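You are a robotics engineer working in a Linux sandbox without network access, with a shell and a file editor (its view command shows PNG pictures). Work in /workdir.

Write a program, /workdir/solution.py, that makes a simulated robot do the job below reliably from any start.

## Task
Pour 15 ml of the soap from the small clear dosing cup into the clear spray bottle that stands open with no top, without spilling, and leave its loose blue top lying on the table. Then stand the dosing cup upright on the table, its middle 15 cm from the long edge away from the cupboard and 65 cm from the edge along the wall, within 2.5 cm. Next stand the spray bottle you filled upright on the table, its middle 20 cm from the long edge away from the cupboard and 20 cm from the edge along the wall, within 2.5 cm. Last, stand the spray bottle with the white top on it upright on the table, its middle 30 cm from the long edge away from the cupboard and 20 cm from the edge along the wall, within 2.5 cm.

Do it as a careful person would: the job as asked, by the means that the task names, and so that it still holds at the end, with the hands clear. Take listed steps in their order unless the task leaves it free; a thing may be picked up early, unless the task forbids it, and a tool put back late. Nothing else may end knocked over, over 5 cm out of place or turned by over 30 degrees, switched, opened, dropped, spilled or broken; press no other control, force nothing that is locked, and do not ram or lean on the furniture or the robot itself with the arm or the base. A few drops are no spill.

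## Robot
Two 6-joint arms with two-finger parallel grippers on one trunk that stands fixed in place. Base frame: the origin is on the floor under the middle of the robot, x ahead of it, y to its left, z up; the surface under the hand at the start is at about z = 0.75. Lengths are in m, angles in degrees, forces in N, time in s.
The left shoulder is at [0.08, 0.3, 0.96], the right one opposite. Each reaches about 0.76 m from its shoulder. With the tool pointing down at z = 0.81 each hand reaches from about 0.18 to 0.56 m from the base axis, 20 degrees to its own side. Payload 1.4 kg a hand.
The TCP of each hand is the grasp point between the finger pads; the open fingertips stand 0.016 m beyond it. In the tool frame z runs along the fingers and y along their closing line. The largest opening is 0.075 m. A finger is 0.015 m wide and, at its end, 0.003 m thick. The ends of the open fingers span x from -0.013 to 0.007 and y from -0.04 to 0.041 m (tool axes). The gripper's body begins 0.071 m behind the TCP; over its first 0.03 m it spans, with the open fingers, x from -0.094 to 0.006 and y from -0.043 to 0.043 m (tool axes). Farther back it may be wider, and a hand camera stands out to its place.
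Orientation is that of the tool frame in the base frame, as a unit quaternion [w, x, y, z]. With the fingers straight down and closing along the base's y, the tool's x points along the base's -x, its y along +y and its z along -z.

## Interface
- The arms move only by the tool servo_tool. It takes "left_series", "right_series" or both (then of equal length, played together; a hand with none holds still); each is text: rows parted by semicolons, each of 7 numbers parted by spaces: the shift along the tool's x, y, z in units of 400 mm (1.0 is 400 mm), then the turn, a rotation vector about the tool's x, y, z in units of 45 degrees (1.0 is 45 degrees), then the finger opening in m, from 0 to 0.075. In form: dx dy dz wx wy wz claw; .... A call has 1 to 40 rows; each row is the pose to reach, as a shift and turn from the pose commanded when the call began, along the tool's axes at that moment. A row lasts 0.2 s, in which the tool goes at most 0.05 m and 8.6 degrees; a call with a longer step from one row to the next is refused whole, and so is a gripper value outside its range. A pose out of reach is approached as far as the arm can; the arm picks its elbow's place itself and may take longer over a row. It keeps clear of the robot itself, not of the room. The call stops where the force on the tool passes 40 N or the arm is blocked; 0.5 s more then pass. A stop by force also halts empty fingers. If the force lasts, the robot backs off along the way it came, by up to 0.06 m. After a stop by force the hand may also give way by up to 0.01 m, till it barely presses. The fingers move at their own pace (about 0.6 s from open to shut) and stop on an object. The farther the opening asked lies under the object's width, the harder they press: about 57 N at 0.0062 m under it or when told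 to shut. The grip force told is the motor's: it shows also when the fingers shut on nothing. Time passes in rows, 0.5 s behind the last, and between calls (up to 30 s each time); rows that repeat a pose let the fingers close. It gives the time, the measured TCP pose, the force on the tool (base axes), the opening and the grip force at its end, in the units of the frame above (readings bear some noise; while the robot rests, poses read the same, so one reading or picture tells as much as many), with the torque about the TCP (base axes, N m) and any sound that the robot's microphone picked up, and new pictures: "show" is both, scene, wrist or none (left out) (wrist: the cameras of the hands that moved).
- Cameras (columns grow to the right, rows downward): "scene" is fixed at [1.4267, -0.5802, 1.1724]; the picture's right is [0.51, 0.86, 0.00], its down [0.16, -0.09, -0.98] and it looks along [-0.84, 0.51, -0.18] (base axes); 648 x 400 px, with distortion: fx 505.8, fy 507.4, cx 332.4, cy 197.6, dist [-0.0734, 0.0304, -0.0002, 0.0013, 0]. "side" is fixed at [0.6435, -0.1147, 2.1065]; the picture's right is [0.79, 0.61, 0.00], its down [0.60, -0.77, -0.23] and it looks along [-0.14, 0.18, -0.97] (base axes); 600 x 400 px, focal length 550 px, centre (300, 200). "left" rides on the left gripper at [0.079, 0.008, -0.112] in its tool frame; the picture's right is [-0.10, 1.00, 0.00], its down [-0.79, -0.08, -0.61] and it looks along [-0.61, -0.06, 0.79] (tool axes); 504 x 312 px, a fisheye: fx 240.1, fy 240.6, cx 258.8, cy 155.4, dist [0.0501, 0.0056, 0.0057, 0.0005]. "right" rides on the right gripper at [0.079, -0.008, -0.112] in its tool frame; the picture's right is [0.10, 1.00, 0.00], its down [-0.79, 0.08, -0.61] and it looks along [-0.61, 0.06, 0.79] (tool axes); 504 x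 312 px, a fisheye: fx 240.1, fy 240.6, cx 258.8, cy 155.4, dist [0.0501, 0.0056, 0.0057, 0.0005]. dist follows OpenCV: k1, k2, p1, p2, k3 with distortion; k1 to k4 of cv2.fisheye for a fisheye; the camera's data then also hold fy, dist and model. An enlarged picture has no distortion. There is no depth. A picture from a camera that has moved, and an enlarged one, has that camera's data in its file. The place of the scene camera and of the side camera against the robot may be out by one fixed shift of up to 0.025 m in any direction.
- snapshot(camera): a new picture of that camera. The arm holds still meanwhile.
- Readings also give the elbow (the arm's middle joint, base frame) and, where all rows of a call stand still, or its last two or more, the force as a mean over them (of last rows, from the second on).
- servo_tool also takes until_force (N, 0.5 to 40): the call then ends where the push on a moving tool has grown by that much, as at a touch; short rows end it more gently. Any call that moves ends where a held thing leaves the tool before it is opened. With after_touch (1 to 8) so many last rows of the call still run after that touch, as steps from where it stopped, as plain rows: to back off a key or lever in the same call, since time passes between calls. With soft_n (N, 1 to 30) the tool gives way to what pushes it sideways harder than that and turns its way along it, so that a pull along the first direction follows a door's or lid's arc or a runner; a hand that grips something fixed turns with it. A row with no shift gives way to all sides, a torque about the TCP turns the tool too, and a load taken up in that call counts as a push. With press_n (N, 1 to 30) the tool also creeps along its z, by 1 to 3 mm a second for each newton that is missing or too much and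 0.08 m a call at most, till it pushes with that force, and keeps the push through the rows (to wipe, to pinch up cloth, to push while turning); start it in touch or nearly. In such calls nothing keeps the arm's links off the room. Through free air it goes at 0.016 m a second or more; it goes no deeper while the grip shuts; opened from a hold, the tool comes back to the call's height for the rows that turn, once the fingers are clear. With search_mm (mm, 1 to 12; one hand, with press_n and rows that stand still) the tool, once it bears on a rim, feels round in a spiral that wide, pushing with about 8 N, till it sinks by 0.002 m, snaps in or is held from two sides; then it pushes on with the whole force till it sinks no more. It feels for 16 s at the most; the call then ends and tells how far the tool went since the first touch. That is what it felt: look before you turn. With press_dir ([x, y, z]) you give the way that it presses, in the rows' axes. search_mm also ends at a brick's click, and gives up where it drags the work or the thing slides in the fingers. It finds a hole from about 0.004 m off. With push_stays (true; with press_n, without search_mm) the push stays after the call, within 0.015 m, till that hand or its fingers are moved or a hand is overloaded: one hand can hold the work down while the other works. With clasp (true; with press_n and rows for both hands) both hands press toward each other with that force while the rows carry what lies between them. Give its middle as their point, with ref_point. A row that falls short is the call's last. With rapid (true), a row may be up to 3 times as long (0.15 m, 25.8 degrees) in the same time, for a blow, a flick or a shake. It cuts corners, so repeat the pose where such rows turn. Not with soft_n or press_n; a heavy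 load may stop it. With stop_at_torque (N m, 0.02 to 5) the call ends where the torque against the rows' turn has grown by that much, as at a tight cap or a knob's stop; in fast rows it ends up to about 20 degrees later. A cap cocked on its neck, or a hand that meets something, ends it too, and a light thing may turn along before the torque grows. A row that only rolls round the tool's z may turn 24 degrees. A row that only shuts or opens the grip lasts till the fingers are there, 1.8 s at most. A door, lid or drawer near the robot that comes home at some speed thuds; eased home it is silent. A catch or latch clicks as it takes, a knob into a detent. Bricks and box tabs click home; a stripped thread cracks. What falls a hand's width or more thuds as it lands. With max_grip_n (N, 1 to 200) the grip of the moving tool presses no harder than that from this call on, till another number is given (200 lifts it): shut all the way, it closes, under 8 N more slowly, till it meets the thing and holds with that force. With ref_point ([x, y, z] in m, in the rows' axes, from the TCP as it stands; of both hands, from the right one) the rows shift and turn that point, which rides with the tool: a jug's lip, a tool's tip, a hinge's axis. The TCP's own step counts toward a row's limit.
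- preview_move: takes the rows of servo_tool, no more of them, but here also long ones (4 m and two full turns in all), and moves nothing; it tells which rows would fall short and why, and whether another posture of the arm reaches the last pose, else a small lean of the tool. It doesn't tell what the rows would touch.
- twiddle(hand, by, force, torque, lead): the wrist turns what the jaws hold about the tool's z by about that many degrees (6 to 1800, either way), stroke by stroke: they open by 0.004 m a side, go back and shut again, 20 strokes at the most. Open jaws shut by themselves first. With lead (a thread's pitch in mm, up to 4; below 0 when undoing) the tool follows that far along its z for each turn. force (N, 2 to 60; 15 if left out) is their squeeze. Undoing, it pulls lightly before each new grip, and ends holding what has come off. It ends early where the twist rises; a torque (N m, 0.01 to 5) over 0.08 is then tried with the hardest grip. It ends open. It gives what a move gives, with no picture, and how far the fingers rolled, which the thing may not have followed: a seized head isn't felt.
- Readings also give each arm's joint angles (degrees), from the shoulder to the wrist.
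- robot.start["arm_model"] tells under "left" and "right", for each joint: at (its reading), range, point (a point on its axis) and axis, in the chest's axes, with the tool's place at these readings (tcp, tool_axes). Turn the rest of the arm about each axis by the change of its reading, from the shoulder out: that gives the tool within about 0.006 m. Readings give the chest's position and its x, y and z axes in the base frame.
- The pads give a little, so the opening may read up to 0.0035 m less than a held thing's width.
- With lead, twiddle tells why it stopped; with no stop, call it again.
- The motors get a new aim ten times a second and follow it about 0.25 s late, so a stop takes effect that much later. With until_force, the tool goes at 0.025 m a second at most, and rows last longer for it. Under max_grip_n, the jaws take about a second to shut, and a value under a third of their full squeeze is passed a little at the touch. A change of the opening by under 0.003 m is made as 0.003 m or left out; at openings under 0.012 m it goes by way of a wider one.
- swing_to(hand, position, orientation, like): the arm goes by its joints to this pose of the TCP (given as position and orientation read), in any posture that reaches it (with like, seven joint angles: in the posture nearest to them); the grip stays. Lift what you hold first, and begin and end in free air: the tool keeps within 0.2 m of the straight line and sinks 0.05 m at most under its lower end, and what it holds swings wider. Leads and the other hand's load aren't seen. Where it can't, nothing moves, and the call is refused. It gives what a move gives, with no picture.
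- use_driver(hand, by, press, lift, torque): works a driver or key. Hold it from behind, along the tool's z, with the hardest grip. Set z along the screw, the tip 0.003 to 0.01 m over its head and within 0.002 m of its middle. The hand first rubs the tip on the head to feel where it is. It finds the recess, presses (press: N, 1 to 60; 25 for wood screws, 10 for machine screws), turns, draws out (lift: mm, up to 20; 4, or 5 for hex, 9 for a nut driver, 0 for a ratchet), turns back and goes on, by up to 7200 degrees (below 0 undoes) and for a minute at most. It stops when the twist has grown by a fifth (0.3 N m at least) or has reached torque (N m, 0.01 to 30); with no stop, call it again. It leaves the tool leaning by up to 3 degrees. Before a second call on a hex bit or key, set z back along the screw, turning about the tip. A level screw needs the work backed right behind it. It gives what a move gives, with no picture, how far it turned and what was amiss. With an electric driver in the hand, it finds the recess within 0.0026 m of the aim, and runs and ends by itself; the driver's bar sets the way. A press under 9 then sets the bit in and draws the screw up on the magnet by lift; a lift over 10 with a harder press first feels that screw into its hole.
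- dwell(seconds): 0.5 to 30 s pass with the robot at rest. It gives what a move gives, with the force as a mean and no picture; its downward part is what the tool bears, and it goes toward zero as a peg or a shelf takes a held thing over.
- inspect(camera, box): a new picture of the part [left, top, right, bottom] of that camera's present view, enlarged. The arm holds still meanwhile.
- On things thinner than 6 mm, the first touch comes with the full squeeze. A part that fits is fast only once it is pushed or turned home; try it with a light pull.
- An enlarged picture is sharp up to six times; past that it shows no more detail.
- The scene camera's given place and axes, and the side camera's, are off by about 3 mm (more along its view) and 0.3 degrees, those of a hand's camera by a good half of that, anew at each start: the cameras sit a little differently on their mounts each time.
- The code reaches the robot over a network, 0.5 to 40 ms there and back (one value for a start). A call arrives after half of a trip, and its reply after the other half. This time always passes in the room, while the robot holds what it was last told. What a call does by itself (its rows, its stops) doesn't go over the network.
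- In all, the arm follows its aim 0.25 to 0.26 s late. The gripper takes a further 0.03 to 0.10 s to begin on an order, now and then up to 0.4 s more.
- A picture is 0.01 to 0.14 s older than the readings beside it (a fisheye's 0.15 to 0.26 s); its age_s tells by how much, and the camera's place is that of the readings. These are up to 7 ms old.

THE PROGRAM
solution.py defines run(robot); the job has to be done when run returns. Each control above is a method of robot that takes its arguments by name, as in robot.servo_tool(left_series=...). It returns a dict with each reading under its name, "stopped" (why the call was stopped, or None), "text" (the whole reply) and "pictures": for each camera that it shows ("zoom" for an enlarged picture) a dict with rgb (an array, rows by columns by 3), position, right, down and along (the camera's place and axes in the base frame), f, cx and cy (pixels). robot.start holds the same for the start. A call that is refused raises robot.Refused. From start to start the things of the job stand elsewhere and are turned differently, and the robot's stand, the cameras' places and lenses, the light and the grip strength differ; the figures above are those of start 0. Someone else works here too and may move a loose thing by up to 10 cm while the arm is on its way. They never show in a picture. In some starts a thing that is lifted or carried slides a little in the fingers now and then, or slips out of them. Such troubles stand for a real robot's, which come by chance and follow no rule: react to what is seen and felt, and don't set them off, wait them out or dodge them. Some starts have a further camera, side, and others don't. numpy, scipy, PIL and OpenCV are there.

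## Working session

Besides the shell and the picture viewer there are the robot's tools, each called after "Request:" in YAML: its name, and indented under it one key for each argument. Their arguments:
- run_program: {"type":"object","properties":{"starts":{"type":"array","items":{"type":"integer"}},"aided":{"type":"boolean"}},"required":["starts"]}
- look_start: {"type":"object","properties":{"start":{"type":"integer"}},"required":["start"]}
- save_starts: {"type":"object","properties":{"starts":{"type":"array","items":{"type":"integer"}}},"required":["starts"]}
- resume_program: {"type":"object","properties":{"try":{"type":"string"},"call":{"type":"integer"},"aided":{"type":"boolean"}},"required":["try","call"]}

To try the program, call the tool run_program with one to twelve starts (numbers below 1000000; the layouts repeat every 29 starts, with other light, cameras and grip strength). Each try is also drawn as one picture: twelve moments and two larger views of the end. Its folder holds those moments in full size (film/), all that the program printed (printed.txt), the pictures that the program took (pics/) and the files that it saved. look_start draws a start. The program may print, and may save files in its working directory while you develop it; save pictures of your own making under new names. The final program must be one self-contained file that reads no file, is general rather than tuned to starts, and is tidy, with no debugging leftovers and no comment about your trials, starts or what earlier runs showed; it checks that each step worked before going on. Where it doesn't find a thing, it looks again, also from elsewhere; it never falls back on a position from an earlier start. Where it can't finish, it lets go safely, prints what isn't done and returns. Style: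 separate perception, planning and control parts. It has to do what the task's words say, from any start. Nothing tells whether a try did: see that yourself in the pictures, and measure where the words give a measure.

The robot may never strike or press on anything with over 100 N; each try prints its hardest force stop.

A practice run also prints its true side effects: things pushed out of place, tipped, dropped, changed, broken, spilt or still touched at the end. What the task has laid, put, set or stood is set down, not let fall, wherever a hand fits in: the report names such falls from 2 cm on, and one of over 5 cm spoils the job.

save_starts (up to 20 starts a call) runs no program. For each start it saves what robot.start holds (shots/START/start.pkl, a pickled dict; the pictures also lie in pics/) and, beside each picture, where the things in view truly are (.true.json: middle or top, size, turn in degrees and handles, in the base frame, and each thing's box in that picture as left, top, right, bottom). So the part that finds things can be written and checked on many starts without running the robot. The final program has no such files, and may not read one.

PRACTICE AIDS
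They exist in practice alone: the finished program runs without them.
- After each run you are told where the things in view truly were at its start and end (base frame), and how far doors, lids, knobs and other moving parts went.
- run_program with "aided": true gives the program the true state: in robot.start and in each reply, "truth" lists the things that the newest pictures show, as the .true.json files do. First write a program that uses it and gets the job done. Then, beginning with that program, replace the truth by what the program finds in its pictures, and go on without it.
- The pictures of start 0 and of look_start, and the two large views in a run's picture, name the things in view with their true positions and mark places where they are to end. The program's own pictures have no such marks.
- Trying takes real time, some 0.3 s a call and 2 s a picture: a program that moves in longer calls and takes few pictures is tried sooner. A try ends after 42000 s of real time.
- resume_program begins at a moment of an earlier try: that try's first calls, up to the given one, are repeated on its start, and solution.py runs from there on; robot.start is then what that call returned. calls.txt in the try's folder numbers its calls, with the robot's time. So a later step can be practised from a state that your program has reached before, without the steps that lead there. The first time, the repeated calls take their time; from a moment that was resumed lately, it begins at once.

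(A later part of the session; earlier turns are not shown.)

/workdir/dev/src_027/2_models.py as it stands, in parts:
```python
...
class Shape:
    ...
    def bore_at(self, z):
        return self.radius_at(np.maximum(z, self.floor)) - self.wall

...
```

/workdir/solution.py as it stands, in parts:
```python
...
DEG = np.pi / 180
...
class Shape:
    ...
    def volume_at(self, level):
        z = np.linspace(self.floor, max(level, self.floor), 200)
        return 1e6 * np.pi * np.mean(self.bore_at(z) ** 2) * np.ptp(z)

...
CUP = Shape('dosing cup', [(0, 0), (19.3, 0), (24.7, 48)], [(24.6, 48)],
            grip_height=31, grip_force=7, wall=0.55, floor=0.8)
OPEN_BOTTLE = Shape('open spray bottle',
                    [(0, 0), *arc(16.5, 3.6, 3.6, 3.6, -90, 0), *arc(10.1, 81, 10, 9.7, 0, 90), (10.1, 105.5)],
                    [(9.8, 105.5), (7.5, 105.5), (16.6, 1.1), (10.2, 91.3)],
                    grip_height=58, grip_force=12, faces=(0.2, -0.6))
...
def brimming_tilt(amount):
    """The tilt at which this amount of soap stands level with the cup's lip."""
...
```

```bash
cd /workdir && cat src/1_geometry.py src/3_perception.py
```

```text
"""Dose 15 ml of soap into the open spray bottle, then stand the cup and both bottles at their places.

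Things are found by fitting their outlines to enlarged pictures. All places are given in the room
frame, which is the base frame as the fixed cameras see it; each arm learns from the pictures how its
readings relate to that frame. Lengths are in m, angles in radians and amounts in ml.
"""
import copy
import itertools
from collections import namedtuple

import cv2
import numpy as np
from scipy.spatial.distance import cdist
from scipy.spatial.transform import Rotation

DEG = np.pi / 180
UP = np.array([0.0, 0.0, 1.0])
TABLE_Z = 0.75


class Trouble(Exception):
    """A step did not work out, but may be tried again."""


# ---------------------------------------------------------------------------------------------------
# Geometry: poses are 4 x 4 matrices, alone or in stacks
# ---------------------------------------------------------------------------------------------------

def norm(v):
    return np.linalg.norm(v, axis=-1)


def unit(v):
    return v / (norm(v)[..., None] + 1e-12)


def rot(vector):
    return Rotation.from_rotvec(np.reshape(vector, (-1, 3))).as_matrix().reshape(*np.shape(vector), 3)


def rotvec(R):
    return Rotation.from_matrix(R).as_rotvec()


def pose(place, R=np.eye(3)):
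    T = np.zeros(np.broadcast_shapes(np.shape(place)[:-1], R.shape[:-2]) + (4, 4))
    T[..., :3, :3], T[..., :3, 3], T[..., 3, 3] = R, place, 1
    return T


def inv(T):
    return np.linalg.inv(T)


def apply(T, X):
    """Carry one point or an array of points by each pose."""
    X = np.asarray(X, float)
    moved = X @ np.swapaxes(T[..., :3, :3], -1, -2)
    return moved + (T[..., :3, 3] if X.ndim == 1 else T[..., None, :3, 3])


def turn_about(point, vector):
    R = rot(vector)
    return pose(point - R @ point, R)


def angle_about(axis, a, b):
    return np.arctan2(np.cross(a, b) @ axis, (a * b).sum(-1) - (a @ axis) * (b @ axis))


def direction(heading):
    return np.array([np.cos(heading), np.sin(heading), 0.0])


def heading_of(v):
    return np.arctan2(v[1], v[0])


def tilt_of(T):
    return np.arccos(np.clip(T[2, 2], -1, 1))


def table_grid(xs, ys):
    return np.stack(np.broadcast_arrays(xs[:, None], ys, TABLE_Z), -1)


def raised(T, level):
    return pose(UP * max(level - T[2, 3], 0)) @ T


def scatter(shift, turn):
    """The covariance of a small motion: a shift and a turn, each alike in all directions."""
    return np.diag(np.repeat([shift, turn], 3) ** 2)


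def align(A, B):
    """The motion with the least turn that lays a round thing's foot and axis at A onto those at B."""
    a, b = A[:3, 2], B[:3, 2]
    turn = unit(np.cross(a, b)) * np.arccos(np.clip(a @ b, -1, 1))
    return pose(B[:3, 3] - A[:3, 3]) @ turn_about(A[:3, 3], turn)


def between(A, B, step, turn, eased=False):
    """Poses on the straight way from A (left out) to B, no further apart than step and turn."""
    shift, vector = B[:3, 3] - A[:3, 3], rotvec(B[:3, :3] @ A[:3, :3].T)
    count = max(norm(shift) / step, norm(vector) / turn, 1e-6) * (np.pi / 2 if eased else 1)
    share = np.linspace(0, 1, int(np.ceil(count)) + 1)[1:, None]
    if eased:
        share = (1 - np.cos(np.pi * share)) / 2
    return pose(A[:3, 3] + share * shift, rot(share * vector) @ A[:3, :3])


def through(waypoints, step, turn, eased=False):
    return np.concatenate([between(A, B, step, turn, eased) for A, B in zip(waypoints, waypoints[1:])])


# ---------------------------------------------------------------------------------------------------
# Perception
# ---------------------------------------------------------------------------------------------------

SEARCH_AREA = table_grid(0.18 + 0.003 * np.arange(256), -0.55 + 0.003 * np.arange(352))
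SEEN, RECOGNISED, CERTAIN = 0.55, 0.65, 0.8  # share of a thing's edges that show
SOAP, WOOD = (-1, 2, -1), (1, 0, -1)  # mixes of red, green and blue in which these stand out
NO_BLINDS = np.empty((0, 4))

Fit = namedtuple('Fit', 'pose score doubt view')


def camera_pose(picture):
    axes = np.column_stack([picture[k] for k in ('right', 'down', 'along')])
    return pose(picture['position'], rot(rotvec(axes)))


def in_sight(X, eye, blinds):
    """Which of the points no sphere hides from the eye."""
    centres = blinds[:, :3] - eye
    along = unit(X - eye) @ centres.T
    nearest = np.clip(along, 0, norm(X - eye)[:, None])
    hidden = norm(centres) ** 2 + nearest * (nearest - 2 * along) < blinds[:, 3] ** 2
    return ~hidden[:, norm(centres) > 0.05].any(1)


class View:
    """An undistorted picture, its camera's pose in the room, and spheres that block the sight."""

    def __init__(self, picture, T, blinds=NO_BLINDS):
        self.rgb = np.ascontiguousarray(picture['rgb'], np.uint8)
        self.f, self.centre = picture['f'], np.array([picture['cx'], picture['cy']])
        self.eye, self.axes, self.blinds = T[:3, 3], T[:3, :3], blinds
        self.fields, self.tints = {}, {}

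    def project(self, X):
        d = (X - self.eye) @ self.axes
        return self.centre + self.f * d[..., :2] / np.maximum(d[..., 2:], 1e-3)

    def shows(self, X):
        pixels = self.project(X)
        return ((pixels > 1) & (pixels < np.array(self.rgb.shape[1::-1]) - 2)).all(-1)

    def visible(self, X):
        return in_sight(X, self.eye, self.blinds) & self.shows(X)

    def contour(self, shape, T):
        """The part of a thing's contour that is not hidden."""
        X, N = shape.contour(T, self.eye)
        free = self.visible(X)
        return (X[free], N[free]) if free.mean() > 0.2 else (X, N)

    def pixel_size(self, point):
        return max((point - self.eye) @ self.axes[:, 2] / self.f, 1e-4)

    def sample(self, image, X):
        return cv2.remap(image, self.project(X).astype(np.float32), None, cv2.INTER_LINEAR)

    def tint(self, mix):
        """A mix of the colour channels that does not depend on the brightness."""
        if mix not in self.tints:
            rgb = cv2.GaussianBlur(np.float32(self.rgb), (0, 0), 1)
            self.tints[mix] = rgb @ np.float32(mix) / (rgb.sum(2) + 10)
        return self.tints[mix]

    def edges(self, point):
        """Sharp edges as vectors of doubled angle, up to 1 long, at a scale that suits the point."""
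        sigma = round(2 * max(1.0, 0.0003 / self.pixel_size(point))) / 2
        if sigma not in self.fields:
            field = np.zeros(self.rgb.shape[:2], np.complex64)
            for channel in cv2.split(self.rgb):
                image = cv2.GaussianBlur(np.sqrt(np.float32(channel) + 8), (0, 0), 0.9 * sigma)
                field += (cv2.Sobel(image, -1, 1, 0) + 1j * cv2.Sobel(image, -1, 0, 1)) ** 2
            size = np.sqrt(np.abs(field)) + 1e-4
            around = cv2.GaussianBlur(size, (0, 0), 4 * sigma)
            grain = float(np.percentile(size[::3, ::3], 40))
            field *= np.tanh(np.maximum(size - 0.8 * around, 0) / (around + 1.5 * grain)) / size ** 2
            self.fields[sigma] = np.dstack([field.real, field.imag])
        return self.fields[sigma]

    def edge_directions(self, X, N):
        t = unit(self.project(X + 1e-3 * np.cross(N, X - self.eye)) - self.project(X))
        return np.stack([t[:, 1] ** 2 - t[:, 0] ** 2, -2 * t[:, 0] * t[:, 1]], -1)

    def edge_match(self, X, N, offsets):
        """How well the picture shows each edge point, at each offset along its normal."""
        field = self.sample(self.edges(X.mean(0)), X[:, None] + N[:, None] * offsets[:, None])
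        cosine = (unit(field) * self.edge_directions(X, N)[:, None]).sum(2)
        return norm(field) * np.maximum(cosine, 0) ** 4


def scan(view, contour, shifts, blur):
    """How well a contour matches the picture's edges at each shift."""
    X, N = (a[::2] for a in contour)
    middle = X.mean(0)
    field = cv2.GaussianBlur(view.edges(middle), (0, 0), max(blur / view.pixel_size(middle), 0.3))
    seen = view.sample(field, X + shifts.reshape(-1, 1, 3))
    return np.einsum('spk,pk->s', seen, view.edge_directions(X, N)).reshape(shifts.shape[:-1]) / len(X)


def peaks(score, size):
    return zip(*np.nonzero((score == cv2.dilate(score, np.ones((size, size)))) & (score > 0)))


def refine(view, shape, T, reach, lean):
    """Draw the pose onto the edges within reach; the thing's axis is expected to turn by no more than lean.

    The score is the share of the edges that show, lowered if most of the thing is hidden. The doubt is the
    covariance of a shift and of a turn about the thing's middle.
    """
    axis = T[:3, 2]
    for width in np.geomspace(reach, 0.0004, 12):
        middle = apply(T, shape.middle)
        width = max(width, view.pixel_size(middle))
        offsets = np.linspace(-2.5, 2.5, 31) * width
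        X, N = view.contour(shape, T)
        likely = view.edge_match(X, N, offsets) ** 3 * np.exp(-0.5 * (offsets / width) ** 2) + 1e-9
        support = likely.max(1) ** (1 / 3)
        weight = (support / (4 * width)) ** 2
        A = np.hstack([N, np.cross(X - middle, N)])
        evidence = A.T @ (A * weight[:, None])
        pull = 1.3 * A.T @ (weight * (likely @ offsets) / likely.sum(1))
        pull[3:] += np.cross(T[:3, 2], axis) / lean ** 2
        step = np.linalg.solve(evidence + inv(scatter(0.03, lean)), pull)
        T = pose(step[:3]) @ turn_about(middle, step[3:]) @ T
    depth = np.r_[0.015 * (middle - view.eye), 0, 0, 0]
    doubt = inv(evidence + np.eye(6)) + np.outer(depth, depth) + scatter(0.0003, 0.8 * DEG)
    visible = view.visible(shape.contour(T, view.eye)[0]).mean()
    return Fit(T, np.minimum(support / 0.4, 1).mean() * min(2 * visible, 1), doubt, view)


def lacks_soap(found):
    """From 0 to 1: how little of the soap's colour shows at a vessel's foot."""
    green = found.view.sample(found.view.tint(SOAP), apply(found.pose, revolve([(0.014, 0.002)])))
    return np.interp(np.median(green), [0.015, 0.045], [1, 0])


def best_fit(view, shape, guesses, shifts, lean):
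    """Try each guess at a pose with each shift of a grid, and refine the first guess and the best matches.

    The farther a fit lies from the first guess, the better it has to be.
    """
    starts = [(np.inf, guesses[0])]
    for T in guesses:
        score = scan(view, view.contour(shape, T), shifts, 0.0008)
        starts += [(score[i], pose(shifts[i]) @ T) for i in peaks(score, 5)]
    starts.sort(key=lambda start: -start[0])
    fits = [refine(view, shape, T, 0.002, lean) for _, T in starts[:7]]
    if shape is CUP and tilt_of(guesses[0]) < 10 * DEG:  # against the light, its soap and shadow look like a cup
        fits = [found._replace(score=found.score - 0.25 * lacks_soap(found)) for found in fits]
    return max(fits, key=lambda f: f.score + 0.05 * (f is fits[0]) - 25 * norm(f.pose[:3, 3] - guesses[0][:3, 3]) ** 2)


def shift_grid(a, b, reach):
    span = np.arange(-reach, reach + 1e-6, 0.0015)
    return span[:, None, None] * a + span[:, None] * b


def fit(view, shape, expected, reach, lean):
    """The thing's best pose within reach of the expected one."""
    middle = apply(expected, shape.middle)
    ray, layer = unit(middle - view.eye), 0.05 * norm(middle - view.eye)
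    across, layers = unit(np.cross(ray, view.axes[:, 1])), int(min(reach, 0.04) / layer)
    guesses = [pose(ray * depth * layer) @ turn_about(middle, ray * roll * lean) @ expected
               for roll in ((0, -1.5, 1.5) if lean > DEG else (0,))
               for depth in sorted(range(-layers, layers + 1), key=abs)]
    return best_fit(view, shape, guesses, shift_grid(across, np.cross(ray, across), reach), lean)


def fit_held(view, shape, before, hand):
    """The fit of a held thing: where it was, unless it fits clearly better slid or turned between the pads."""
    near = refine(view, shape, before, 0.0007, DEG)
    if near.score > CERTAIN:
        return near
    jaws, axis = hand[:3, 1], before[:3, 2]
    guesses = [turn_about(hand[:3, 3], jaws * turn * DEG) @ before for turn in sorted(range(-18, 19, 3), key=abs)]
    far = best_fit(view, shape, guesses, shift_grid(axis, np.cross(jaws, axis), 0.018), DEG)
    return far if far.score > near.score + 0.12 else near


def likely_places(view, shape):
    """Places on the table where the picture may show the thing standing, the likeliest first."""
    cell, score = 32, np.zeros(SEARCH_AREA.shape[:2])
    for i, j in itertools.product(*(range(0, n, cell) for n in score.shape)):
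        part = SEARCH_AREA[i:i + cell, j:j + cell]
        if view.shows(part + shape.middle).any():
            centre = part.mean((0, 1))
            score[i:i + cell, j:j + cell] = scan(view, shape.contour(pose(centre), view.eye), part - centre, 0.001)
    return [SEARCH_AREA[i] for i in sorted(peaks(score, 15), key=lambda i: -score[i])[:8]]


def discrepancy(shape, expected, found):
    """The shift of a thing's middle and the turn of its axis from where it was expected to its fit."""
    shift = apply(found.pose, shape.middle) - apply(expected, shape.middle)
    return np.r_[shift, rotvec(align(expected, found.pose)[:3, :3])]


def standing(foot, eye):
    """The upright pose on the table that lies on the line of sight to a thing's foot."""
    return pose(eye + (foot - eye) * (TABLE_Z - eye[2]) / (foot[2] - eye[2]))


def soap_amount(view, shape, T):
    """The soap in a vessel that stands at T, read off the far shore of its surface."""
    levels, band = np.arange(-0.002, 0.046, 0.0001), 10
    angles = heading_of(-apply(inv(T), view.eye)) + np.linspace(-55, 55, 45) * DEG
    r = shape.bore_at(levels)[:, None]
    shores = np.dstack([r * np.cos(angles), r * np.sin(angles), levels[:, None] + 0 * angles])
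    green = np.median(view.sample(view.tint(SOAP), apply(T, shores)), 1)
    drop = np.convolve(green, np.repeat([-1, 1], band) / band, 'valid')
    return shape.volume_at(levels[drop.argmax() + band] - MENISCUS) if drop.max() > 0.02 else 0.0


def wood_border(view, grid):
    """For each point of a grid on the table: the length of wood border that faces -x, and +y, there."""
    wood = view.tint(WOOD)
    pixels, borders = view.project(grid), []
    for axis, sign in ((0, 1), (1, -1)):
        tangent, inward = unit(np.gradient(pixels, axis=1 - axis)), sign * np.gradient(pixels, axis=axis)
        inward = 2 * unit(inward - tangent * (inward * tangent).sum(-1, keepdims=True))
        inside, outside = (cv2.remap(wood, np.float32(pixels + d), None, cv2.INTER_LINEAR, borderValue=np.nan)
                           for d in (inward, -inward))
        borders.append(np.nan_to_num(np.tanh((inside - outside) / 0.08)) * norm(grid[0, 1] - grid[0, 0]))
    return np.array(borders)


def find_table(views):
    """The pose of the table's near corner at the wall, with x along the wall, or None."""
    grid = table_grid(np.arange(0.12, 0.9, 0.003), np.arange(-0.4, 0.75, 0.003))

    def best_corner(yaw):
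        R = rot(UP * yaw)
        long_edge, wall_edge = np.mean([wood_border(view, grid @ R.T) for view in views], 0)
        long_edge, wall_edge = long_edge.cumsum(1), wall_edge[::-1].cumsum(0)[::-1]
        i = np.unravel_index((long_edge + wall_edge).argmax(), long_edge.shape)
        return long_edge[i] + wall_edge[i], yaw, min(long_edge[i], wall_edge[i]), pose(R @ grid[i], R)

    yaw = 0
    for steps in (np.arange(-20, 21) * DEG, np.arange(-3, 4) * DEG / 4):
        _, yaw, seen, table = max(map(best_corner, yaw + steps))
    return table if seen > 0.05 else None


def find_clutter(views, table, poses):
    """Points in whatever else is on the table: it stands out from the wood in all views that show it."""
    grid = table_grid(np.arange(0.08, 0.62, 0.01), np.arange(-0.95, -0.06, 0.01)).reshape(-1, 1, 3)
    columns = apply(table, grid + UP * (np.arange(0.01, 0.12, 0.01)[:, None] - TABLE_Z))
    seen = np.array([view.shows(columns) for view in views])
    filled = seen.any(0)
    for view, shown in zip(views, seen):
        green = cv2.GaussianBlur(view.rgb[..., 1], (0, 0), 1)
        wood = cv2.medianBlur(green, int(0.13 / view.pixel_size(columns.mean((0, 1)))) | 1)
        odd = np.uint8((green > 1.8 * wood) & (view.tint(WOOD) < 0.06))
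        for shape, T in poses.items():
            cv2.fillConvexPoly(odd, cv2.convexHull(np.int32(view.project(shape.hull(T, 0.005)))), 0)
        filled &= (view.sample(cv2.dilate(odd, np.ones((3, 3))), columns) > 0) | ~shown
    return columns[np.logical_and.accumulate(filled, 1)]


class Camera:
    """Takes enlarged pictures of given parts of the room. It is fixed, or rides on an arm."""

    def __init__(self, robot, name, arm=None):
        self.robot, self.name, self.arm = robot, name, arm
        self.lens = robot.start['pictures'][name]
        self.size = np.array(self.lens['rgb'].shape[1::-1])
        self.mount = inv(arm.pose if arm else np.eye(4)) @ camera_pose(self.lens)
        self.error, self.lean = (0.005, 3 * DEG) if arm else (0.0015, 0.3 * DEG)  # how far off it shows things

    @property
    def pose(self):
        return self.arm.pose @ self.mount if self.arm else self.mount

    def is_above(self, T):
        return unit(self.pose[:3, 3] - T[:3, 3])[2] > 0.8

    def centred(self, seen, point):
        """A fixed copy of the camera, shifted so that what it has seen lies in line with the point."""
        twin, ray = copy.copy(self), unit(seen - self.pose[:3, 3])
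        twin.arm, twin.error, twin.mount = None, 0.0004, pose(np.cross(ray, np.cross(ray, seen - point))) @ self.pose
        return twin

    def pixels(self, X):
        d = apply(inv(self.pose), X)
        angle = np.arctan2(norm(d[:, :2]), d[:, 2])
        t = angle if self.lens.get('model') == 'fisheye' else np.tan(np.minimum(angle, 1))
        k1, k2 = self.lens.get('dist', (0, 0))[:2]
        radius = self.lens['f'] * t * (1 + k1 * t ** 2 + k2 * t ** 4)
        return unit(d[:, :2]) * radius[:, None] + [self.lens['cx'], self.lens['cy']]

    def enlarge(self, low, high, blinds=NO_BLINDS):
        box = [int(v) for v in (*np.maximum(low, 0), *np.minimum(high, self.size))]
        return View(self.robot.inspect(camera=self.name, box=box)['pictures']['zoom'], self.pose, blinds)

    def look(self, X, blinds=NO_BLINDS):
        """A view that holds these points, or None if their middle lies outside the picture."""
        pixels = self.pixels(X)
        middle = (pixels.min(0) + pixels.max(0)) / 2
        half = np.maximum(np.ptp(pixels, axis=0), self.size.min() / 6) / 2
        inside = ((middle > 0) & (middle < self.size)).all()
        return self.enlarge(middle - half, middle + half, blinds) if inside else None

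    def overview(self, zoom):
        """One large view of the table, put together from enlarged parts."""
        size, f = self.size * zoom, self.lens['f'] * zoom
        centre = np.array([self.lens['cx'], self.lens['cy']]) * zoom
        canvas = np.zeros((size[1], size[0], 3), np.uint8)
        tiles = self.pixels(SEARCH_AREA[::8, ::8].reshape(-1, 3)) * zoom // self.size
        for tile in np.unique(tiles[((tiles >= 0) & (tiles < zoom)).all(1)], axis=0):
            part = self.enlarge(tile * self.size / zoom - 5, (tile + 1) * self.size / zoom + 5)
            M = np.column_stack([np.eye(2) * f / part.f, centre - part.centre * f / part.f])
            cv2.warpAffine(part.rgb, M, size.tolist(), canvas, borderMode=cv2.BORDER_TRANSPARENT)
        return View(dict(rgb=canvas, f=f, cx=centre[0], cy=centre[1]), self.pose)

    def measure(self, shape, expected, reach, lean, blinds):
        """The thing's fit in a new picture, or None if it is hidden or not near the expected pose."""
        eye = self.pose[:3, 3]
        if in_sight(shape.contour(expected, eye)[0], eye, blinds).mean() < 0.3:
            return None
        view = self.look(shape.hull(expected, reach + 0.005), blinds)
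        found = view and fit(view, shape, expected, reach, lean)
        return found if found and found.score > SEEN else None

    def search(self, shape, overview, blinds):
        """The thing's fit wherever it stands, or None; its likeliest places get a closer look."""
        guesses = [fit(overview, shape, pose(place), 0.003, self.lean) for place in likely_places(overview, shape)]
        fits = []
        for guess in sorted(guesses, key=lambda f: -f.score)[:3]:
            found = self.measure(shape, guess.pose, 0.008, self.lean, blinds)
            if found and found.score > RECOGNISED and abs(found.pose[2, 3] - TABLE_Z) < 0.05:
                fits.append(found)
                if found.score > CERTAIN:
                    break
        return max(fits, key=lambda f: f.score, default=None)


class Room:
    """What is known of the table and of the things that stand on it."""

    def __init__(self, robot, arms):
        self.cameras = [Camera(robot, name) for name in ('scene', 'side') if name in robot.start['pictures']]
        self.arms, self.aligned = arms, set()
        self.poses, self.table, self.clutter = {}, None, np.empty((0, 3))

    def place(self, from_long_edge, from_wall):
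        return apply(self.table, [from_long_edge, -from_wall, 0])

    def missing(self):
        return [shape for shape in SHAPES if shape not in self.poses]

    def all_poses(self):
        return {**self.poses, **{arm.load: arm.load_pose for arm in self.arms if arm.load}}

    def onlookers(self, busy=None):
        """The fixed cameras and those of the hands that are not busy."""
        return self.cameras + [arm.camera for arm in self.arms if arm is not busy]

    def blinds(self, shape):
        """Spheres for all that may hide the thing: the arms and the other things."""
        others = [other.spheres(T) for other, T in self.all_poses().items() if other is not shape]
        return np.vstack(others + [arm.spheres for arm in self.arms])

    def measure(self, camera, shape, reach):
        lean = camera.lean if shape in self.poses else 5 * DEG
        return camera.measure(shape, self.all_poses()[shape], reach, lean, self.blinds(shape))

    def locate(self, camera, shape):
        """The fit of a standing thing about its known place, or None."""
        slack = camera.arm.slack(apply(self.poses[shape], shape.middle)) if camera.arm else 0
        return self.measure(camera, shape, 0.01 + slack)

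    def sight(self, arm, shape):
        """Clues to a hand's pose from its camera's view of a standing thing."""
        found = self.locate(arm.camera, shape)
        return [arm.clue(shape, self.poses[shape], found, hand=-1)] if found else []

    def track(self, arm, cameras, reach):
        """Clues to the pose of a hand's load from other cameras."""
        return [arm.clue(arm.load, arm.load_pose, found, scatter(camera.error, 1.5 * DEG), hand=1, hold=1)
                for camera in cameras if (found := self.measure(camera, arm.load, reach))]

    def orient(self, arm, shapes):
        """Correct the hand's pose by those of the things that its camera shows. Tells whether there are any."""
        nearest_first = sorted(shapes, key=lambda shape: norm(self.poses[shape][:3, 3] - arm.pose[:3, 3]))
        return any([arm.learn(self.sight(arm, shape)) for shape in nearest_first])

    def survey(self):
        """Find the things and the table afresh, and shift the fixed cameras so that they agree on them."""
        self.poses, views = {}, []
        for camera in self.cameras:
            view = camera.overview(3)
            fits = {shape: camera.search(shape, view, self.blinds(shape)) for shape in SHAPES}
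            feet, shift = {shape: found.pose[:3, 3] for shape, found in fits.items() if found}, np.zeros(3)
            if feet and camera not in self.aligned:
                errors = [self.poses[shape][:3, 3] - foot for shape, foot in feet.items() if shape in self.poses]
                errors = [error for error in errors if norm(error) < 0.06]
                shift = np.median(errors or [UP * (TABLE_Z - foot[2]) for foot in feet.values()], 0)
                camera.mount, view.eye = pose(shift) @ camera.mount, view.eye + shift
                self.aligned.add(camera)
            for shape, foot in feet.items():
                self.poses.setdefault(shape, standing(foot + shift, view.eye))
            views.append(view)
        if self.table is None:
            self.table = find_table(views)

    def search(self, arm):
        """Look for what is still missing with a hand's camera."""
        self.orient(arm, self.poses)
        view = arm.camera.overview(3)
        for shape in self.missing():
            found = arm.camera.search(shape, view, self.blinds(shape))
            if found:
                self.poses[shape] = pose(np.r_[found.pose[:2, 3], TABLE_Z])
        if self.table is None:
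            self.table = find_table([view])

    def follow(self, shape, cameras):
        """The pose of a standing thing where it was or round about, or None if no camera shows it."""
        for camera in cameras:
            found = self.measure(camera, shape, 0.01 + 3 * camera.error)
            if found and found.score > RECOGNISED:
                return standing(found.pose[:3, 3], found.view.eye)
        around = apply(self.poses[shape], revolve([(0.15, 0), (0.15, shape.height)]).reshape(-1, 3))
        for camera in cameras:
            view = camera.look(around)
            found = view and camera.search(shape, view, self.blinds(shape))
            if found and norm(found.pose[:2, 3] - self.poses[shape][:2, 3]) < 0.15:
                return standing(found.pose[:3, 3], found.view.eye)
        return None

    def update(self, busy=None):
        """Look at all that stands again. Tells how far each thing that is in sight has moved."""
        before = dict(self.poses)
        seen = {shape: T for shape in before if (T := self.follow(shape, self.cameras)) is not None}
        self.poses.update(seen)
        for arm in self.arms:
            if arm is not busy and before.keys() - seen.keys() and self.orient(arm, seen):
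                for shape in before.keys() - seen.keys():
                    if (T := self.follow(shape, [arm.camera])) is not None:
                        seen[shape] = T if norm(T[:3, 3] - before[shape][:3, 3]) > 0.02 else before[shape]
                self.poses.update(seen)
        self.clutter = find_clutter([camera.overview(1) for camera in self.cameras], self.table, self.all_poses())
        return {shape: norm(T[:3, 3] - before[shape][:3, 3]) for shape, T in seen.items()}

    def amount_in(self, shape):
        """The soap in a standing vessel, by the cameras that show it best; a flat view counts the most."""
        cameras = [camera for camera in self.onlookers() if not camera.is_above(self.poses[shape])]
        fits = [found for camera in cameras if (found := self.locate(camera, shape))]
        if not fits:
            raise Trouble(f'the level in the {shape.name} is not seen')
        best = max(found.score for found in fits)
        amounts, slopes = np.transpose([(soap_amount(view, shape, T), unit(view.eye - T[:3, 3])[2])
                                        for T, score, _, view in fits if score > best - 0.08])
        return np.average(amounts, weights=(amounts > 0) / slopes ** 2 + 1e-6)

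    def height_of(self, arm):
        """How high the arm's load hangs: where the line of sight to its foot passes over its place."""
        T = arm.load_pose
        for camera in self.onlookers(arm):
            found = not camera.is_above(T) and self.measure(camera, arm.load, 0.012)
            if found:
                eye, ray = found.view.eye, found.pose[:3, 3] - found.view.eye
                return eye[2] + ray[2] * norm(T[:2, 3] - eye[:2]) / norm(ray[:2]) - TABLE_Z
        return T[2, 3] - TABLE_Z
```

```bash
cd /workdir && cat dev/trace.py; cat dev/sum.py; ls runs | tail -30; cat dev/ed.py
```

```text
# ======== development trace (not part of the final file) ========
import pickle as _pk, time as _tm, traceback as _tb
np.set_printoptions(precision=1, suppress=True, linewidth=200)
_TN = {CUP: 'dosing cup', OPEN_BOTTLE: 'tall spray bottle', CAPPED_BOTTLE: 'slim spray bottle'}
_SN = {CUP: 'cup', OPEN_BOTTLE: 'bot', CAPPED_BOTTLE: 'slim'}
_S = dict(n=0, t=0, truth={}, cam='', fits=[], views=[], calls=[]); _LOG = []
def _p(*a): _LOG.append('%6.1f ' % _S['t'] + ' '.join(str(x) for x in a))
class _Robot:
    def __init__(s, r):
        s.r, s.start, s.Refused = r, dict(r.start), r.Refused
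        if _NO_SIDE: s.start['pictures'] = {k: v for k, v in r.start['pictures'].items() if k != 'side'}
        _S['truth'].update({t['name']: t for t in r.start.get('truth', [])})
    def __getattr__(s, name):
        def call(**kw):
            r = getattr(s.r, name)(**kw)
            _S['t'] = r.get('time', _S['t']); _S['truth'].update({t['name']: t for t in r.get('truth') or []})
            if name == 'inspect': _S['n'] += 1; _S['cam'] = kw['camera']
            else: _S['calls'].append((name, kw, {k: v for k, v in r.items() if k != 'pictures'}))
            if r['stopped']: _p('STOPPED', r['stopped'])
            for k in r:
                if 'sound' in k or 'heard' in k: _p('SOUND', r[k])
            return r
        return call
def _wrap(owner, name, after=None, before=None):
    f = owner[name] if isinstance(owner, dict) else getattr(owner, name, None)
    if f is None: return
    def g(*a, **k):
        if before: before(*a, **k)
        r = f(*a, **k)
        if after: after(r, *a, **k)
        return r
    owner.__setitem__(name, g) if isinstance(owner, dict) else setattr(owner, name, g)
def _view(v, cam, *a): v.n, v.cam = _S['n'], cam.name; _S['views'].append((v.n, v.cam, v.eye.copy(), v.axes.copy()))
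def _fit(F, view, shape, expected, reach=0, lean=0, *a):
    if not hasattr(view, 'n'): return
    held = isinstance(reach, np.ndarray)
    if held: reach, lean = 0.02, DEG
    d = apply(F.pose, shape.middle) - apply(expected, shape.middle)
    _S['fits'].append((view.n, view.cam, _SN[shape], expected, reach, lean, F.pose, F.score, view.eye.copy(), view.axes.copy(), view.blinds, dict(_S['truth'])))
    _p('   #%d %-5s %-4s %.2f vis %.2f' % (view.n, 'HELD' if held else view.cam, _SN[shape], F.score, len(view.contour(shape, F.pose)[0]) / len(shape.contour(F.pose, view.eye)[0])), d * 1e3, rotvec(align(expected, F.pose)[:3, :3]) / DEG, 'tilt %.1f' % (tilt_of(F.pose) / DEG))
def _true(shape, T):
    t = _S['truth'].get(_TN[shape])
    if not t: return ''
    return 'vs truth %s tilt %.1f/%s' % ((apply(T, UP * t['size'][2] / 2) - t['centre']) * 1e3, tilt_of(T) / DEG, t['tilt'])
def _pre(arm, *a, **k): _S['before'] = arm.pose
def _corr(ok, arm, *a, **k):
    _p('  learn', ok, (arm.pose[:3, 3] - _S['before'][:3, 3]) * 1e3, 'shift', np.round(arm.shift[:3, 3] * 1e3), 'twist', rotvec(arm.twist[:3, :3]) / DEG,
       *((_true(arm.load, arm.load_pose), 'hold', apply(inv(arm.hold), 0 * UP) * 1e3, '%.1f' % (np.arcsin(-arm.hold[2, 2]) / DEG)) if arm.load else ()))
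def _follow(_, arm, way, free=True):
    r = _S['calls'][-1][2]
    _p('  move', arm.side, len(way), 'to', np.round(way[-1][:3, 3] * 1e3), 'miss', (arm.pose[:3, 3] - way[-1][:3, 3]) * 1e3, 'q', np.round(arm.joints(arm.pose) / DEG), 'F', np.round(r[arm.side + '_force']), 'w %.1f' % (arm.width * 1e3))
_wrap(Camera, 'enlarge', _view); _wrap(globals(), 'fit', _fit); _wrap(globals(), 'fit_held', _fit); _wrap(Handler, 'has_slipped', lambda r, *a: r and _p('SLIPPED')); _wrap(Arm, 'learn', _corr, _pre); _wrap(Arm, 'follow', _follow)
_wrap(globals(), 'soap_amount', lambda r, v, sh, *a: _p('      soap', _SN[sh], v.cam, '%.2f ml' % r))
_wrap(globals(), 'find_table', lambda T, v: _p('table', None if T is None else (T[:3, 3] * 1e3, round(heading_of(T[:3, 0]) / DEG, 2))))
def _chosen(p, why):
    _p(' plan', why, '%.2f' % p.cost)
    if isinstance(p.choice, Pour): _G['pour'] = p.choice
_G = {}
_wrap(globals(), 'chosen', before=_chosen)
_wrap(Room, 'height_of', lambda h, room, arm: _p('  height %.1f' % (h * 1e3), _S['truth'].get(_TN[arm.load], {}).get('foot_top_z'), _S['truth'].get(_TN[arm.load], {}).get('tilt')))
_wrap(Room, 'update', lambda m, room, *a: _p('update', *['%s %s %s' % (_SN[s], T[:2, 3] * 1e3, _true(s, T)) for s, T in room.poses.items()], 'clutter', len(room.clutter)))
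def _watch(ml, d, *a):
    pour, C = _G['pour'], d.arm.load_pose; R = rot(-UP * pour.heading); rel = apply(C, pour.lip) - apply(pour.bottle, UP * OPEN_BOTTLE.height); extra = ()
    if _S['truth']:
        c, b = (_S['truth'][_TN[s]] for s in (CUP, OPEN_BOTTLE))
        extra = ('true', R @ (rel + np.subtract(c['centre'], b['centre']) - apply(C, CUP.middle) + apply(pour.bottle, OPEN_BOTTLE.middle)), c['tilt'])
    _p(' WATCH lip', R @ rel * 1e3, 'tilt %.1f ml %.2f' % (tilt_of(C) / DEG, ml or 0), *[x * 1e3 if isinstance(x, np.ndarray) else x for x in extra])
_wrap(Doser, 'aim', _watch); _wrap(Doser, 'level', lambda ml, d, g: tilt_of(d.arm.load_pose) > 1 and _watch(ml, d))
for _n in ('take', 'put', 'park', 'survey', 'let_go'):
    _wrap(Handler, _n, before=lambda *a, _n=_n, **k: _p(_n.upper(), *[_SN[x] for x in a if isinstance(x, Shape)]))
_wrap(Trouble, '__init__', before=lambda s, *a: _p('TROUBLE', *a))
_run = run
def run(robot):
    t0, c0 = _tm.time(), _tm.process_time()
    try: _run(_Robot(robot))
    except Exception: _p(_tb.format_exc()); print(_tb.format_exc()[-600:])
    open('trace.txt', 'w').write('\n'.join(_LOG) + '\n'); _pk.dump(_S, open('trace.pkl', 'wb'))
    import resource; print('pictures', _S['n'], 'MB', resource.getrusage(0).ru_maxrss // 1024, 'real %.0f cpu %.0f' % (_tm.time() - t0, _tm.process_time() - c0), [l for l in _LOG if 'SLIPPED' in l or 'SOUND' in l])
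_wrap(globals(), 'chosen', before=lambda p, why: isinstance(p.choice, Pour) and _p(' POUR spin %.0f heading %.0f' % (p.choice.spin / DEG, p.choice.heading / DEG)))
"""sum.py RUNPREFIX : pour summary per try"""
import sys,glob,re,numpy as np
for d in sorted(glob.glob('/workdir/runs/%s*'%sys.argv[1])):
    L=open(d+'/trace.txt').read().split('\n'); out=[]; soap=[]; lip=[]; te=[]
    def flush():
        global soap
        if soap: out.append('['+' '.join(soap)+']'); soap=[]
    W=[]
    for l in L:
        m=re.search(r'soap (\w+) (\w+) ([\d.]+)',l)
        if m: soap.append(('' if soap and last==m[1] else m[1][0]+':')+'%.1f'%float(m[3])); last=m[1]
        if 'WATCH' in l:
            v=[float(x) for x in re.findall(r'-?\d+\.?\d*',l)]
            W.append('%.0f%s=%s'%(v[4],'/%.0f'%v[9] if len(v)>9 else '',','.join(soap)[2:])); soap=[]
            if v[1]>0 and len(v)>9 and v[9]>57: lip.append(v[6:9])
        if 'TAKE' in l or 'PUT' in l or 'TROUBLE' in l:
            out+=W[-4:]; W=[]; flush()
            if 'TROUBLE' in l: out.append('!')
    flush(); lip=np.array(lip)
    print(d.split('start')[1],' '.join(out),*(('lip',lip.min(0),lip.max(0)) if len(lip) else ()))
023_start316
023_start318
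024_start309
025_start314
026_start314
027_start301
027_start302
027_start309
027_start317
027_start319
027_start320
027_start321
027_start322
027_start323
027_start324
027_start325
027_start326
028_start0
028_start10
028_start12
028_start16
028_start18
028_start19
028_start23
028_start27
028_start3
028_start4
028_start6
028_start8
x023_start317
def sub(f,a,b,n=1):
    s=open(f).read(); assert s.count(a)==n,(f,a,s.count(a))
    open(f,'w').write(s.replace(a,b))
G,M,P,L,C,J=['/workdir/src/'+x for x in ('1_geometry.py','2_models.py','3_perception.py','4_planning.py','5_control.py','6_job.py')]
```

```bash
cd /workdir && python3 dev/sum.py 027; echo; python3 dev/sum.py 028; cat runs/028_start3/printed.txt | head; ls runs/028_start3; ls dev
```

```text
301 [c:21.1 20.8] 75/75=8.1 75/75=6.2 78/78=12.8 78/78=10.9 [c:6.1 6.1 b:15.2 16.2 14.5] lip [ 4.3 -0.6 15. ] [ 6.1  2.  19.8]
302 [c:21.4 21.2] 69/68=2.9 72/71=5.8 75/74=7.8 77/77=11.2 [c:6.7 b:14.9 14.3] lip [ 4.8 -1.2 14.4] [ 6.4  0.8 18.1]
309 [c:21.4 21.6] 74/74=8.9 74/74=7.7 77/77=10.4 77/77=9.4 [c:6.3 6.6 b:14.8 14.5 15.0] lip [ 6.1 -2.2 15.9] [ 8.4  0.6 19.8]
317 [c:21.1 21.4] 75/75=8.7 75/75=8.0 78/78=12.4 78/78=6.3 [c:6.2 b:14.5 14.2] lip [ 4.1 -1.6 15.7] [ 6.3  0.5 22. ]
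319 [c:21.1 21.1] 75/75=8.3 75/75=8.2 78/78=10.1 78/78=10.0 [c:5.3 5.0 b:15.6 15.9 15.5] lip [ 5.3 -0.1 13.4] [ 8.2  1.1 19.9]
320 [c:21.1 20.8] 75/75=9.3 75/75=8.1 78/78=12.7 78/78=11.7 [c:5.5 b:15.9 15.1 15.1] lip [ 4.1 -0.1 14.9] [ 6.6  2.2 18.3]
321 [c:21.4 21.4] 69/68=3.9 72/71=6.1 74/74=8.3 78/77=11.9 [c:5.3 5.0 b:15.8 16.8] lip [ 5.3 -3.6 11.2] [ 7.8  0.6 20.3]
322 [c:21.1 20.9] 69/68=2.7 72/71=5.0 75/74=7.5 78/77=11.2 [c:6.9 b:14.3 13.1] lip [ 4.5 -0.7 13.6] [ 6.4  0.6 19.9]
323 [c:21.1 19.7] 76/77=12.2 76/77=11.7 79/80=13.8 79/80=13.1 [c:0.0 2.4 b:16.9 17.0 16.2] lip [ 6.1  0.3 12.5] [ 7.5  3.  20.3]
324 [c:21.2 21.2] 75/74=8.7 75/74=8.2 78/77=11.7 78/77=11.4 [c:4.6 4.5 b:14.9 15.3] lip [ 6.1 -0.9 15.2] [ 6.8  1.9 20. ]
325 [c:21.1] 69/68=3.4 72/71=5.8 75/74=8.2 78/77=9.8 [c:5.6 b:15.0] lip [ 4.9 -4.7 16.2] [ 7.6 -0.1 22.1]
326 [c:20.9 20.8] 72/73=7.3 72/73=6.2 72/73=8.4 72/73=6.5 [c:8.3 8.1 b:12.8 13.1 13.1] ! [c:8.1 8.1 b:12.7 14.3] lip [ 5.3 -2.2 15.1] [ 6.8  1.  19. ]

0 [c:21.4 20.8] [c:14.1 14.0]
10 [c:21.2 21.5] [c:6.7]
12 [c:21.2] [c:4.8 4.1]
16 [c:21.4 20.7] [c:4.3 4.8]
18 [c:20.9 20.9] [c:3.4]
19 [c:21.1 21.6] [c:1.5 3.5]
23 [c:21.2 20.1] [c:0.0 0.0]
27 [c:20.9 21.5] [c:0.0 0.0]
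3 [c:20.9 20.7] [c:8.5]
4 [c:21.2 20.9] [c:7.0 7.9]
6 [c:21.1] [c:7.5 7.7]
8 [c:21.1] [c:5.2 4.5]
true tilt 71 true tilt 56 CAL tilt 70.8 fill 20.8 left 8.5 drop 12.3
pictures 110 MB 244 real 982 cpu 34 []
calls.txt
film
film.png
pics
printed.txt
solution.py
trace.pkl
trace.txt
a.png
base.py
build.sh
e1.py
e2.py
e3.py
e4.py
e5.py
e6.py
e7.py
ed.py
exp.py
fake.py
fits.pkl
lib.py
m_left.png
m_right.png
m_scene.png
m_side.png
mk8.py
show.py
sol_023.py
src_013
src_021
src_023
src_027
src_old
sum.py
t.py
t2.py
t8.py
t_arms.py
t_bot.py
t_cal.py
t_dep.py
t_edge.py
t_fin.py
t_fit.py
t_hold.py
t_l2.py
t_lag.py
t_lvl.py
t_marks.py
t_mouth.py
t_plan.py
t_post.py
t_pour.py
t_pour2.py
t_sc.py
t_sl.py
t_soap.py
t_st.py
t_st2.py
t_survey.py
t_tab.py
t_tint.py
tools.py
trace.py
vis.py
```

```bash
cd /workdir && cat src/*.py > /tmp/sol.py && cd /tmp && python3 -c "
from sol import *
for a in (25,23,21.1,20,18,16,14,12,10,9,8,7,6.1,5,4,3,2,1): print(a, round(brimming_tilt(a)/DEG,1))
for z in (9.4,17.1,24.2,30.9,37.2,19.4,18.2,17.9,17.5,17): print(z, CUP.volume_at(z/1000))
for z in (12,13,14,15,16): print(z, OPEN_BOTTLE.volume_at(z/1000))
"; diff /tmp/sol.py /workdir/solution.py | head -80
```

```text
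25 50.3
23 52.0
21.1 53.6
20 54.6
18 56.4
16 58.4
14 60.4
12 62.6
10 64.9
9 66.1
8 67.4
7 68.8
6.1 70.1
5 71.7
4 73.3
3 75.1
2 77.1
1 79.5
9.4 10.090734290009173
17.1 20.002707285076525
24.2 29.909440853576452
30.9 39.95945300101104
37.2 50.052633103919156
19.4 23.129867958810895
18.2 21.48859923468788
17.9 21.081595916534255
17.5 20.540979716158432
17 19.868504793347963
12 12.651576266146353
13 13.821484970042773
14 14.991393231123578
15 16.161308680391887
16 17.33120688839938
1457a1458,1553
> _NO_SIDE = False
> 
> 
> # ======== development trace (not part of the final file) ========
> import pickle as _pk, time as _tm, traceback as _tb
> np.set_printoptions(precision=1, suppress=True, linewidth=200)
> _TN = {CUP: 'dosing cup', OPEN_BOTTLE: 'tall spray bottle', CAPPED_BOTTLE: 'slim spray bottle'}
> _SN = {CUP: 'cup', OPEN_BOTTLE: 'bot', CAPPED_BOTTLE: 'slim'}
> _S = dict(n=0, t=0, truth={}, cam='', fits=[], views=[], calls=[]); _LOG = []
> def _p(*a): _LOG.append('%6.1f ' % _S['t'] + ' '.join(str(x) for x in a))
> class _Robot:
>     def __init__(s, r):
>         s.r, s.start, s.Refused = r, dict(r.start), r.Refused
>         if _NO_SIDE: s.start['pictures'] = {k: v for k, v in r.start['pictures'].items() if k != 'side'}
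>         _S['truth'].update({t['name']: t for t in r.start.get('truth', [])})
>     def __getattr__(s, name):
>         def call(**kw):
>             r = getattr(s.r, name)(**kw)
>             _S['t'] = r.get('time', _S['t']); _S['truth'].update({t['name']: t for t in r.get('truth') or []})
>             if name == 'inspect': _S['n'] += 1; _S['cam'] = kw['camera']
>             else: _S['calls'].append((name, kw, {k: v for k, v in r.items() if k != 'pictures'}))
>             if r['stopped']: _p('STOPPED', r['stopped'])
>             for k in r:
>                 if 'sound' in k or 'heard' in k: _p('SOUND', r[k])
>             return r
>         return call
> def _wrap(owner, name, after=None, before=None):
>     f = owner[name] if isinstance(owner, dict) else getattr(owner, name, None)
>     if f is None: return
>     def g(*a, **k):
>         if before: before(*a, **k)
>         r = f(*a, **k)
>         if after: after(r, *a, **k)
>         return r
>     owner.__setitem__(name, g) if isinstance(owner, dict) else setattr(owner, name, g)
> def _view(v, cam, *a): v.n, v.cam = _S['n'], cam.name; _S['views'].append((v.n, v.cam, v.eye.copy(), v.axes.copy()))
> def _fit(F, view, shape, expected, reach=0, lean=0, *a):
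>     if not hasattr(view, 'n'): return
>     held = isinstance(reach, np.ndarray)
>     if held: reach, lean = 0.02, DEG
>     d = apply(F.pose, shape.middle) - apply(expected, shape.middle)
>     _S['fits'].append((view.n, view.cam, _SN[shape], expected, reach, lean, F.pose, F.score, view.eye.copy(), view.axes.copy(), view.blinds, dict(_S['truth'])))
>     _p('   #%d %-5s %-4s %.2f vis %.2f' % (view.n, 'HELD' if held else view.cam, _SN[shape], F.score, len(view.contour(shape, F.pose)[0]) / len(shape.contour(F.pose, view.eye)[0])), d * 1e3, rotvec(align(expected, F.pose)[:3, :3]) / DEG, 'tilt %.1f' % (tilt_of(F.pose) / DEG))
> def _true(shape, T):
>     t = _S['truth'].get(_TN[shape])
>     if not t: return ''
>     return 'vs truth %s tilt %.1f/%s' % ((apply(T, UP * t['size'][2] / 2) - t['centre']) * 1e3, tilt_of(T) / DEG, t['tilt'])
> def _pre(arm, *a, **k): _S['before'] = arm.pose
> def _corr(ok, arm, *a, **k):
>     _p('  learn', ok, (arm.pose[:3, 3] - _S['before'][:3, 3]) * 1e3, 'shift', np.round(arm.shift[:3, 3] * 1e3), 'twist', rotvec(arm.twist[:3, :3]) / DEG,
>        *((_true(arm.load, arm.load_pose), 'hold', apply(inv(arm.hold), 0 * UP) * 1e3, '%.1f' % (np.arcsin(-arm.hold[2, 2]) / DEG)) if arm.load else ()))
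> def _follow(_, arm, way, free=True):
>     r = _S['calls'][-1][2]
>     _p('  move', arm.side, len(way), 'to', np.round(way[-1][:3, 3] * 1e3), 'miss', (arm.pose[:3, 3] - way[-1][:3, 3]) * 1e3, 'q', np.round(arm.joints(arm.pose) / DEG), 'F', np.round(r[arm.side + '_force']), 'w %.1f' % (arm.width * 1e3))
> _wrap(Camera, 'enlarge', _view); _wrap(globals(), 'fit', _fit); _wrap(globals(), 'fit_held', _fit); _wrap(Handler, 'has_slipped', lambda r, *a: r and _p('SLIPPED')); _wrap(Arm, 'learn', _corr, _pre); _wrap(Arm, 'follow', _follow)
> _wrap(globals(), 'soap_amount', lambda r, v, sh, *a: _p('      soap', _SN[sh], v.cam, '%.2f ml' % r))
> _wrap(globals(), 'find_table', lambda T, v: _p('table', None if T is None else (T[:3, 3] * 1e3, round(heading_of(T[:3, 0]) / DEG, 2))))
> def _chosen(p, why):
>     _p(' plan', why, '%.2f' % p.cost)
>     if isinstance(p.choice, Pour): _G['pour'] = p.choice
> _G = {}
> _wrap(globals(), 'chosen', before=_chosen)
> _wrap(Room, 'height_of', lambda h, room, arm: _p('  height %.1f' % (h * 1e3), _S['truth'].get(_TN[arm.load], {}).get('foot_top_z'), _S['truth'].get(_TN[arm.load], {}).get('tilt')))
> _wrap(Room, 'update', lambda m, room, *a: _p('update', *['%s %s %s' % (_SN[s], T[:2, 3] * 1e3, _true(s, T)) for s, T in room.poses.items()], 'clutter', len(room.clutter)))
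> def _watch(ml, d, *a):
>     pour, C = _G['pour'], d.arm.load_pose; R = rot(-UP * pour.heading); rel = apply(C, pour.lip) - apply(pour.bottle, UP * OPEN_BOTTLE.height); extra = ()
>     if _S['truth']:
>         c, b = (_S['truth'][_TN[s]] for s in (CUP, OPEN_BOTTLE))
>         extra = ('true', R @ (rel + np.subtract(c['centre'], b['centre']) - apply(C, CUP.middle) + apply(pour.bottle, OPEN_BOTTLE.middle)), c['tilt'])
>     _p(' WATCH lip', R @ rel * 1e3, 'tilt %.1f ml %.2f' % (tilt_of(C) / DEG, ml or 0), *[x * 1e3 if isinstance(x, np.ndarray) else x for x in extra])
> _wrap(Doser, 'aim', _watch); _wrap(Doser, 'level', lambda ml, d, g: tilt_of(d.arm.load_pose) > 1 and _watch(ml, d))
> for _n in ('take', 'put', 'park', 'survey', 'let_go'):
>     _wrap(Handler, _n, before=lambda *a, _n=_n, **k: _p(_n.upper(), *[_SN[x] for x in a if isinstance(x, Shape)]))
> _wrap(Trouble, '__init__', before=lambda s, *a: _p('TROUBLE', *a))
> _run = run
> def run(robot):
>     t0, c0 = _tm.time(), _tm.process_time()
>     try: _run(_Robot(robot))
>     except Exception: _p(_tb.format_exc()); print(_tb.format_exc()[-600:])
```

```bash
cd /tmp && cat > h.py <<'E'
from sol import *
from scipy.optimize import brentq
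step=0.0002
x, z = np.meshgrid(np.arange(-CUP.radius, CUP.radius, step), np.arange(CUP.floor + step / 2, CUP.height, step))
cells = 2e6 * step ** 2 * np.sqrt(np.maximum(CUP.bore_at(z) ** 2 - x ** 2, 0))
def kept(t,h): return cells[(z-CUP.height)*np.cos(t)+(CUP.bore_at(CUP.height)-x)*np.sin(t)<h].sum()
D=[(66.9,67,7),(70.8,71,10),(73.6,73,11),(76,76,13),(76.8,76,14),(77.6,77,14),(78.9,78,14),(79.8,79,15),(81.1,79,15),(82.7,83,16)]
for e,t,ml in D: print(e,t,ml,'h %.2f %.2f'%tuple(1e3*brentq(lambda h:kept(a*DEG,h)-(20-ml),-.01,.02) for a in (e,t)))
for h in (0,0.002,0.0025,0.003,0.0033,0.0036):
  print(h,[(a,round(brentq(lambda t:kept(t*DEG,h)-a,1,120),1)) for a in (50,40,30,25,20,15,10,5,3,1,0.3)])
print(kept(104*DEG,.0033))
E
python3 h.py
```

```text
66.9 67 7 h 2.77 2.82
70.8 71 10 h 2.93 3.03
73.6 73 11 h 3.65 3.37
76 76 13 h 3.48 3.48
76.8 76 14 h 3.15 2.79
77.6 77 14 h 3.51 3.25
78.9 78 14 h 4.09 3.69
79.8 79 15 h 3.77 3.42
81.1 79 15 h 4.34 3.42
82.7 83 16 h 4.26 4.38
0 [(50, 24.7), (40, 36.3), (30, 46.0), (25, 50.2), (20, 54.6), (15, 59.4), (10, 64.9), (5, 71.7), (3, 75.1), (1, 79.5), (0.3, 81.8)]
0.002 [(50, 29.2), (40, 40.4), (30, 49.7), (25, 53.9), (20, 58.3), (15, 63.2), (10, 68.9), (5, 75.9), (3, 79.4), (1, 84.1), (0.3, 87.5)]
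0.0025 [(50, 30.3), (40, 41.4), (30, 50.6), (25, 54.8), (20, 59.2), (15, 64.2), (10, 69.9), (5, 77.0), (3, 80.5), (1, 85.3), (0.3, 90.4)]
0.003 [(50, 31.3), (40, 42.4), (30, 51.5), (25, 55.7), (20, 60.2), (15, 65.2), (10, 70.9), (5, 78.1), (3, 81.7), (1, 86.7), (0.3, 94.4)]
0.0033 [(50, 32.0), (40, 43.0), (30, 52.1), (25, 56.3), (20, 60.8), (15, 65.8), (10, 71.6), (5, 78.7), (3, 82.4), (1, 87.6), (0.3, 97.5)]
0.0036 [(50, 32.6), (40, 43.6), (30, 52.6), (25, 56.8), (20, 61.3), (15, 66.4), (10, 72.2), (5, 79.4), (3, 83.1), (1, 88.5), (0.3, 101.3)]
0.21333188183814564
```

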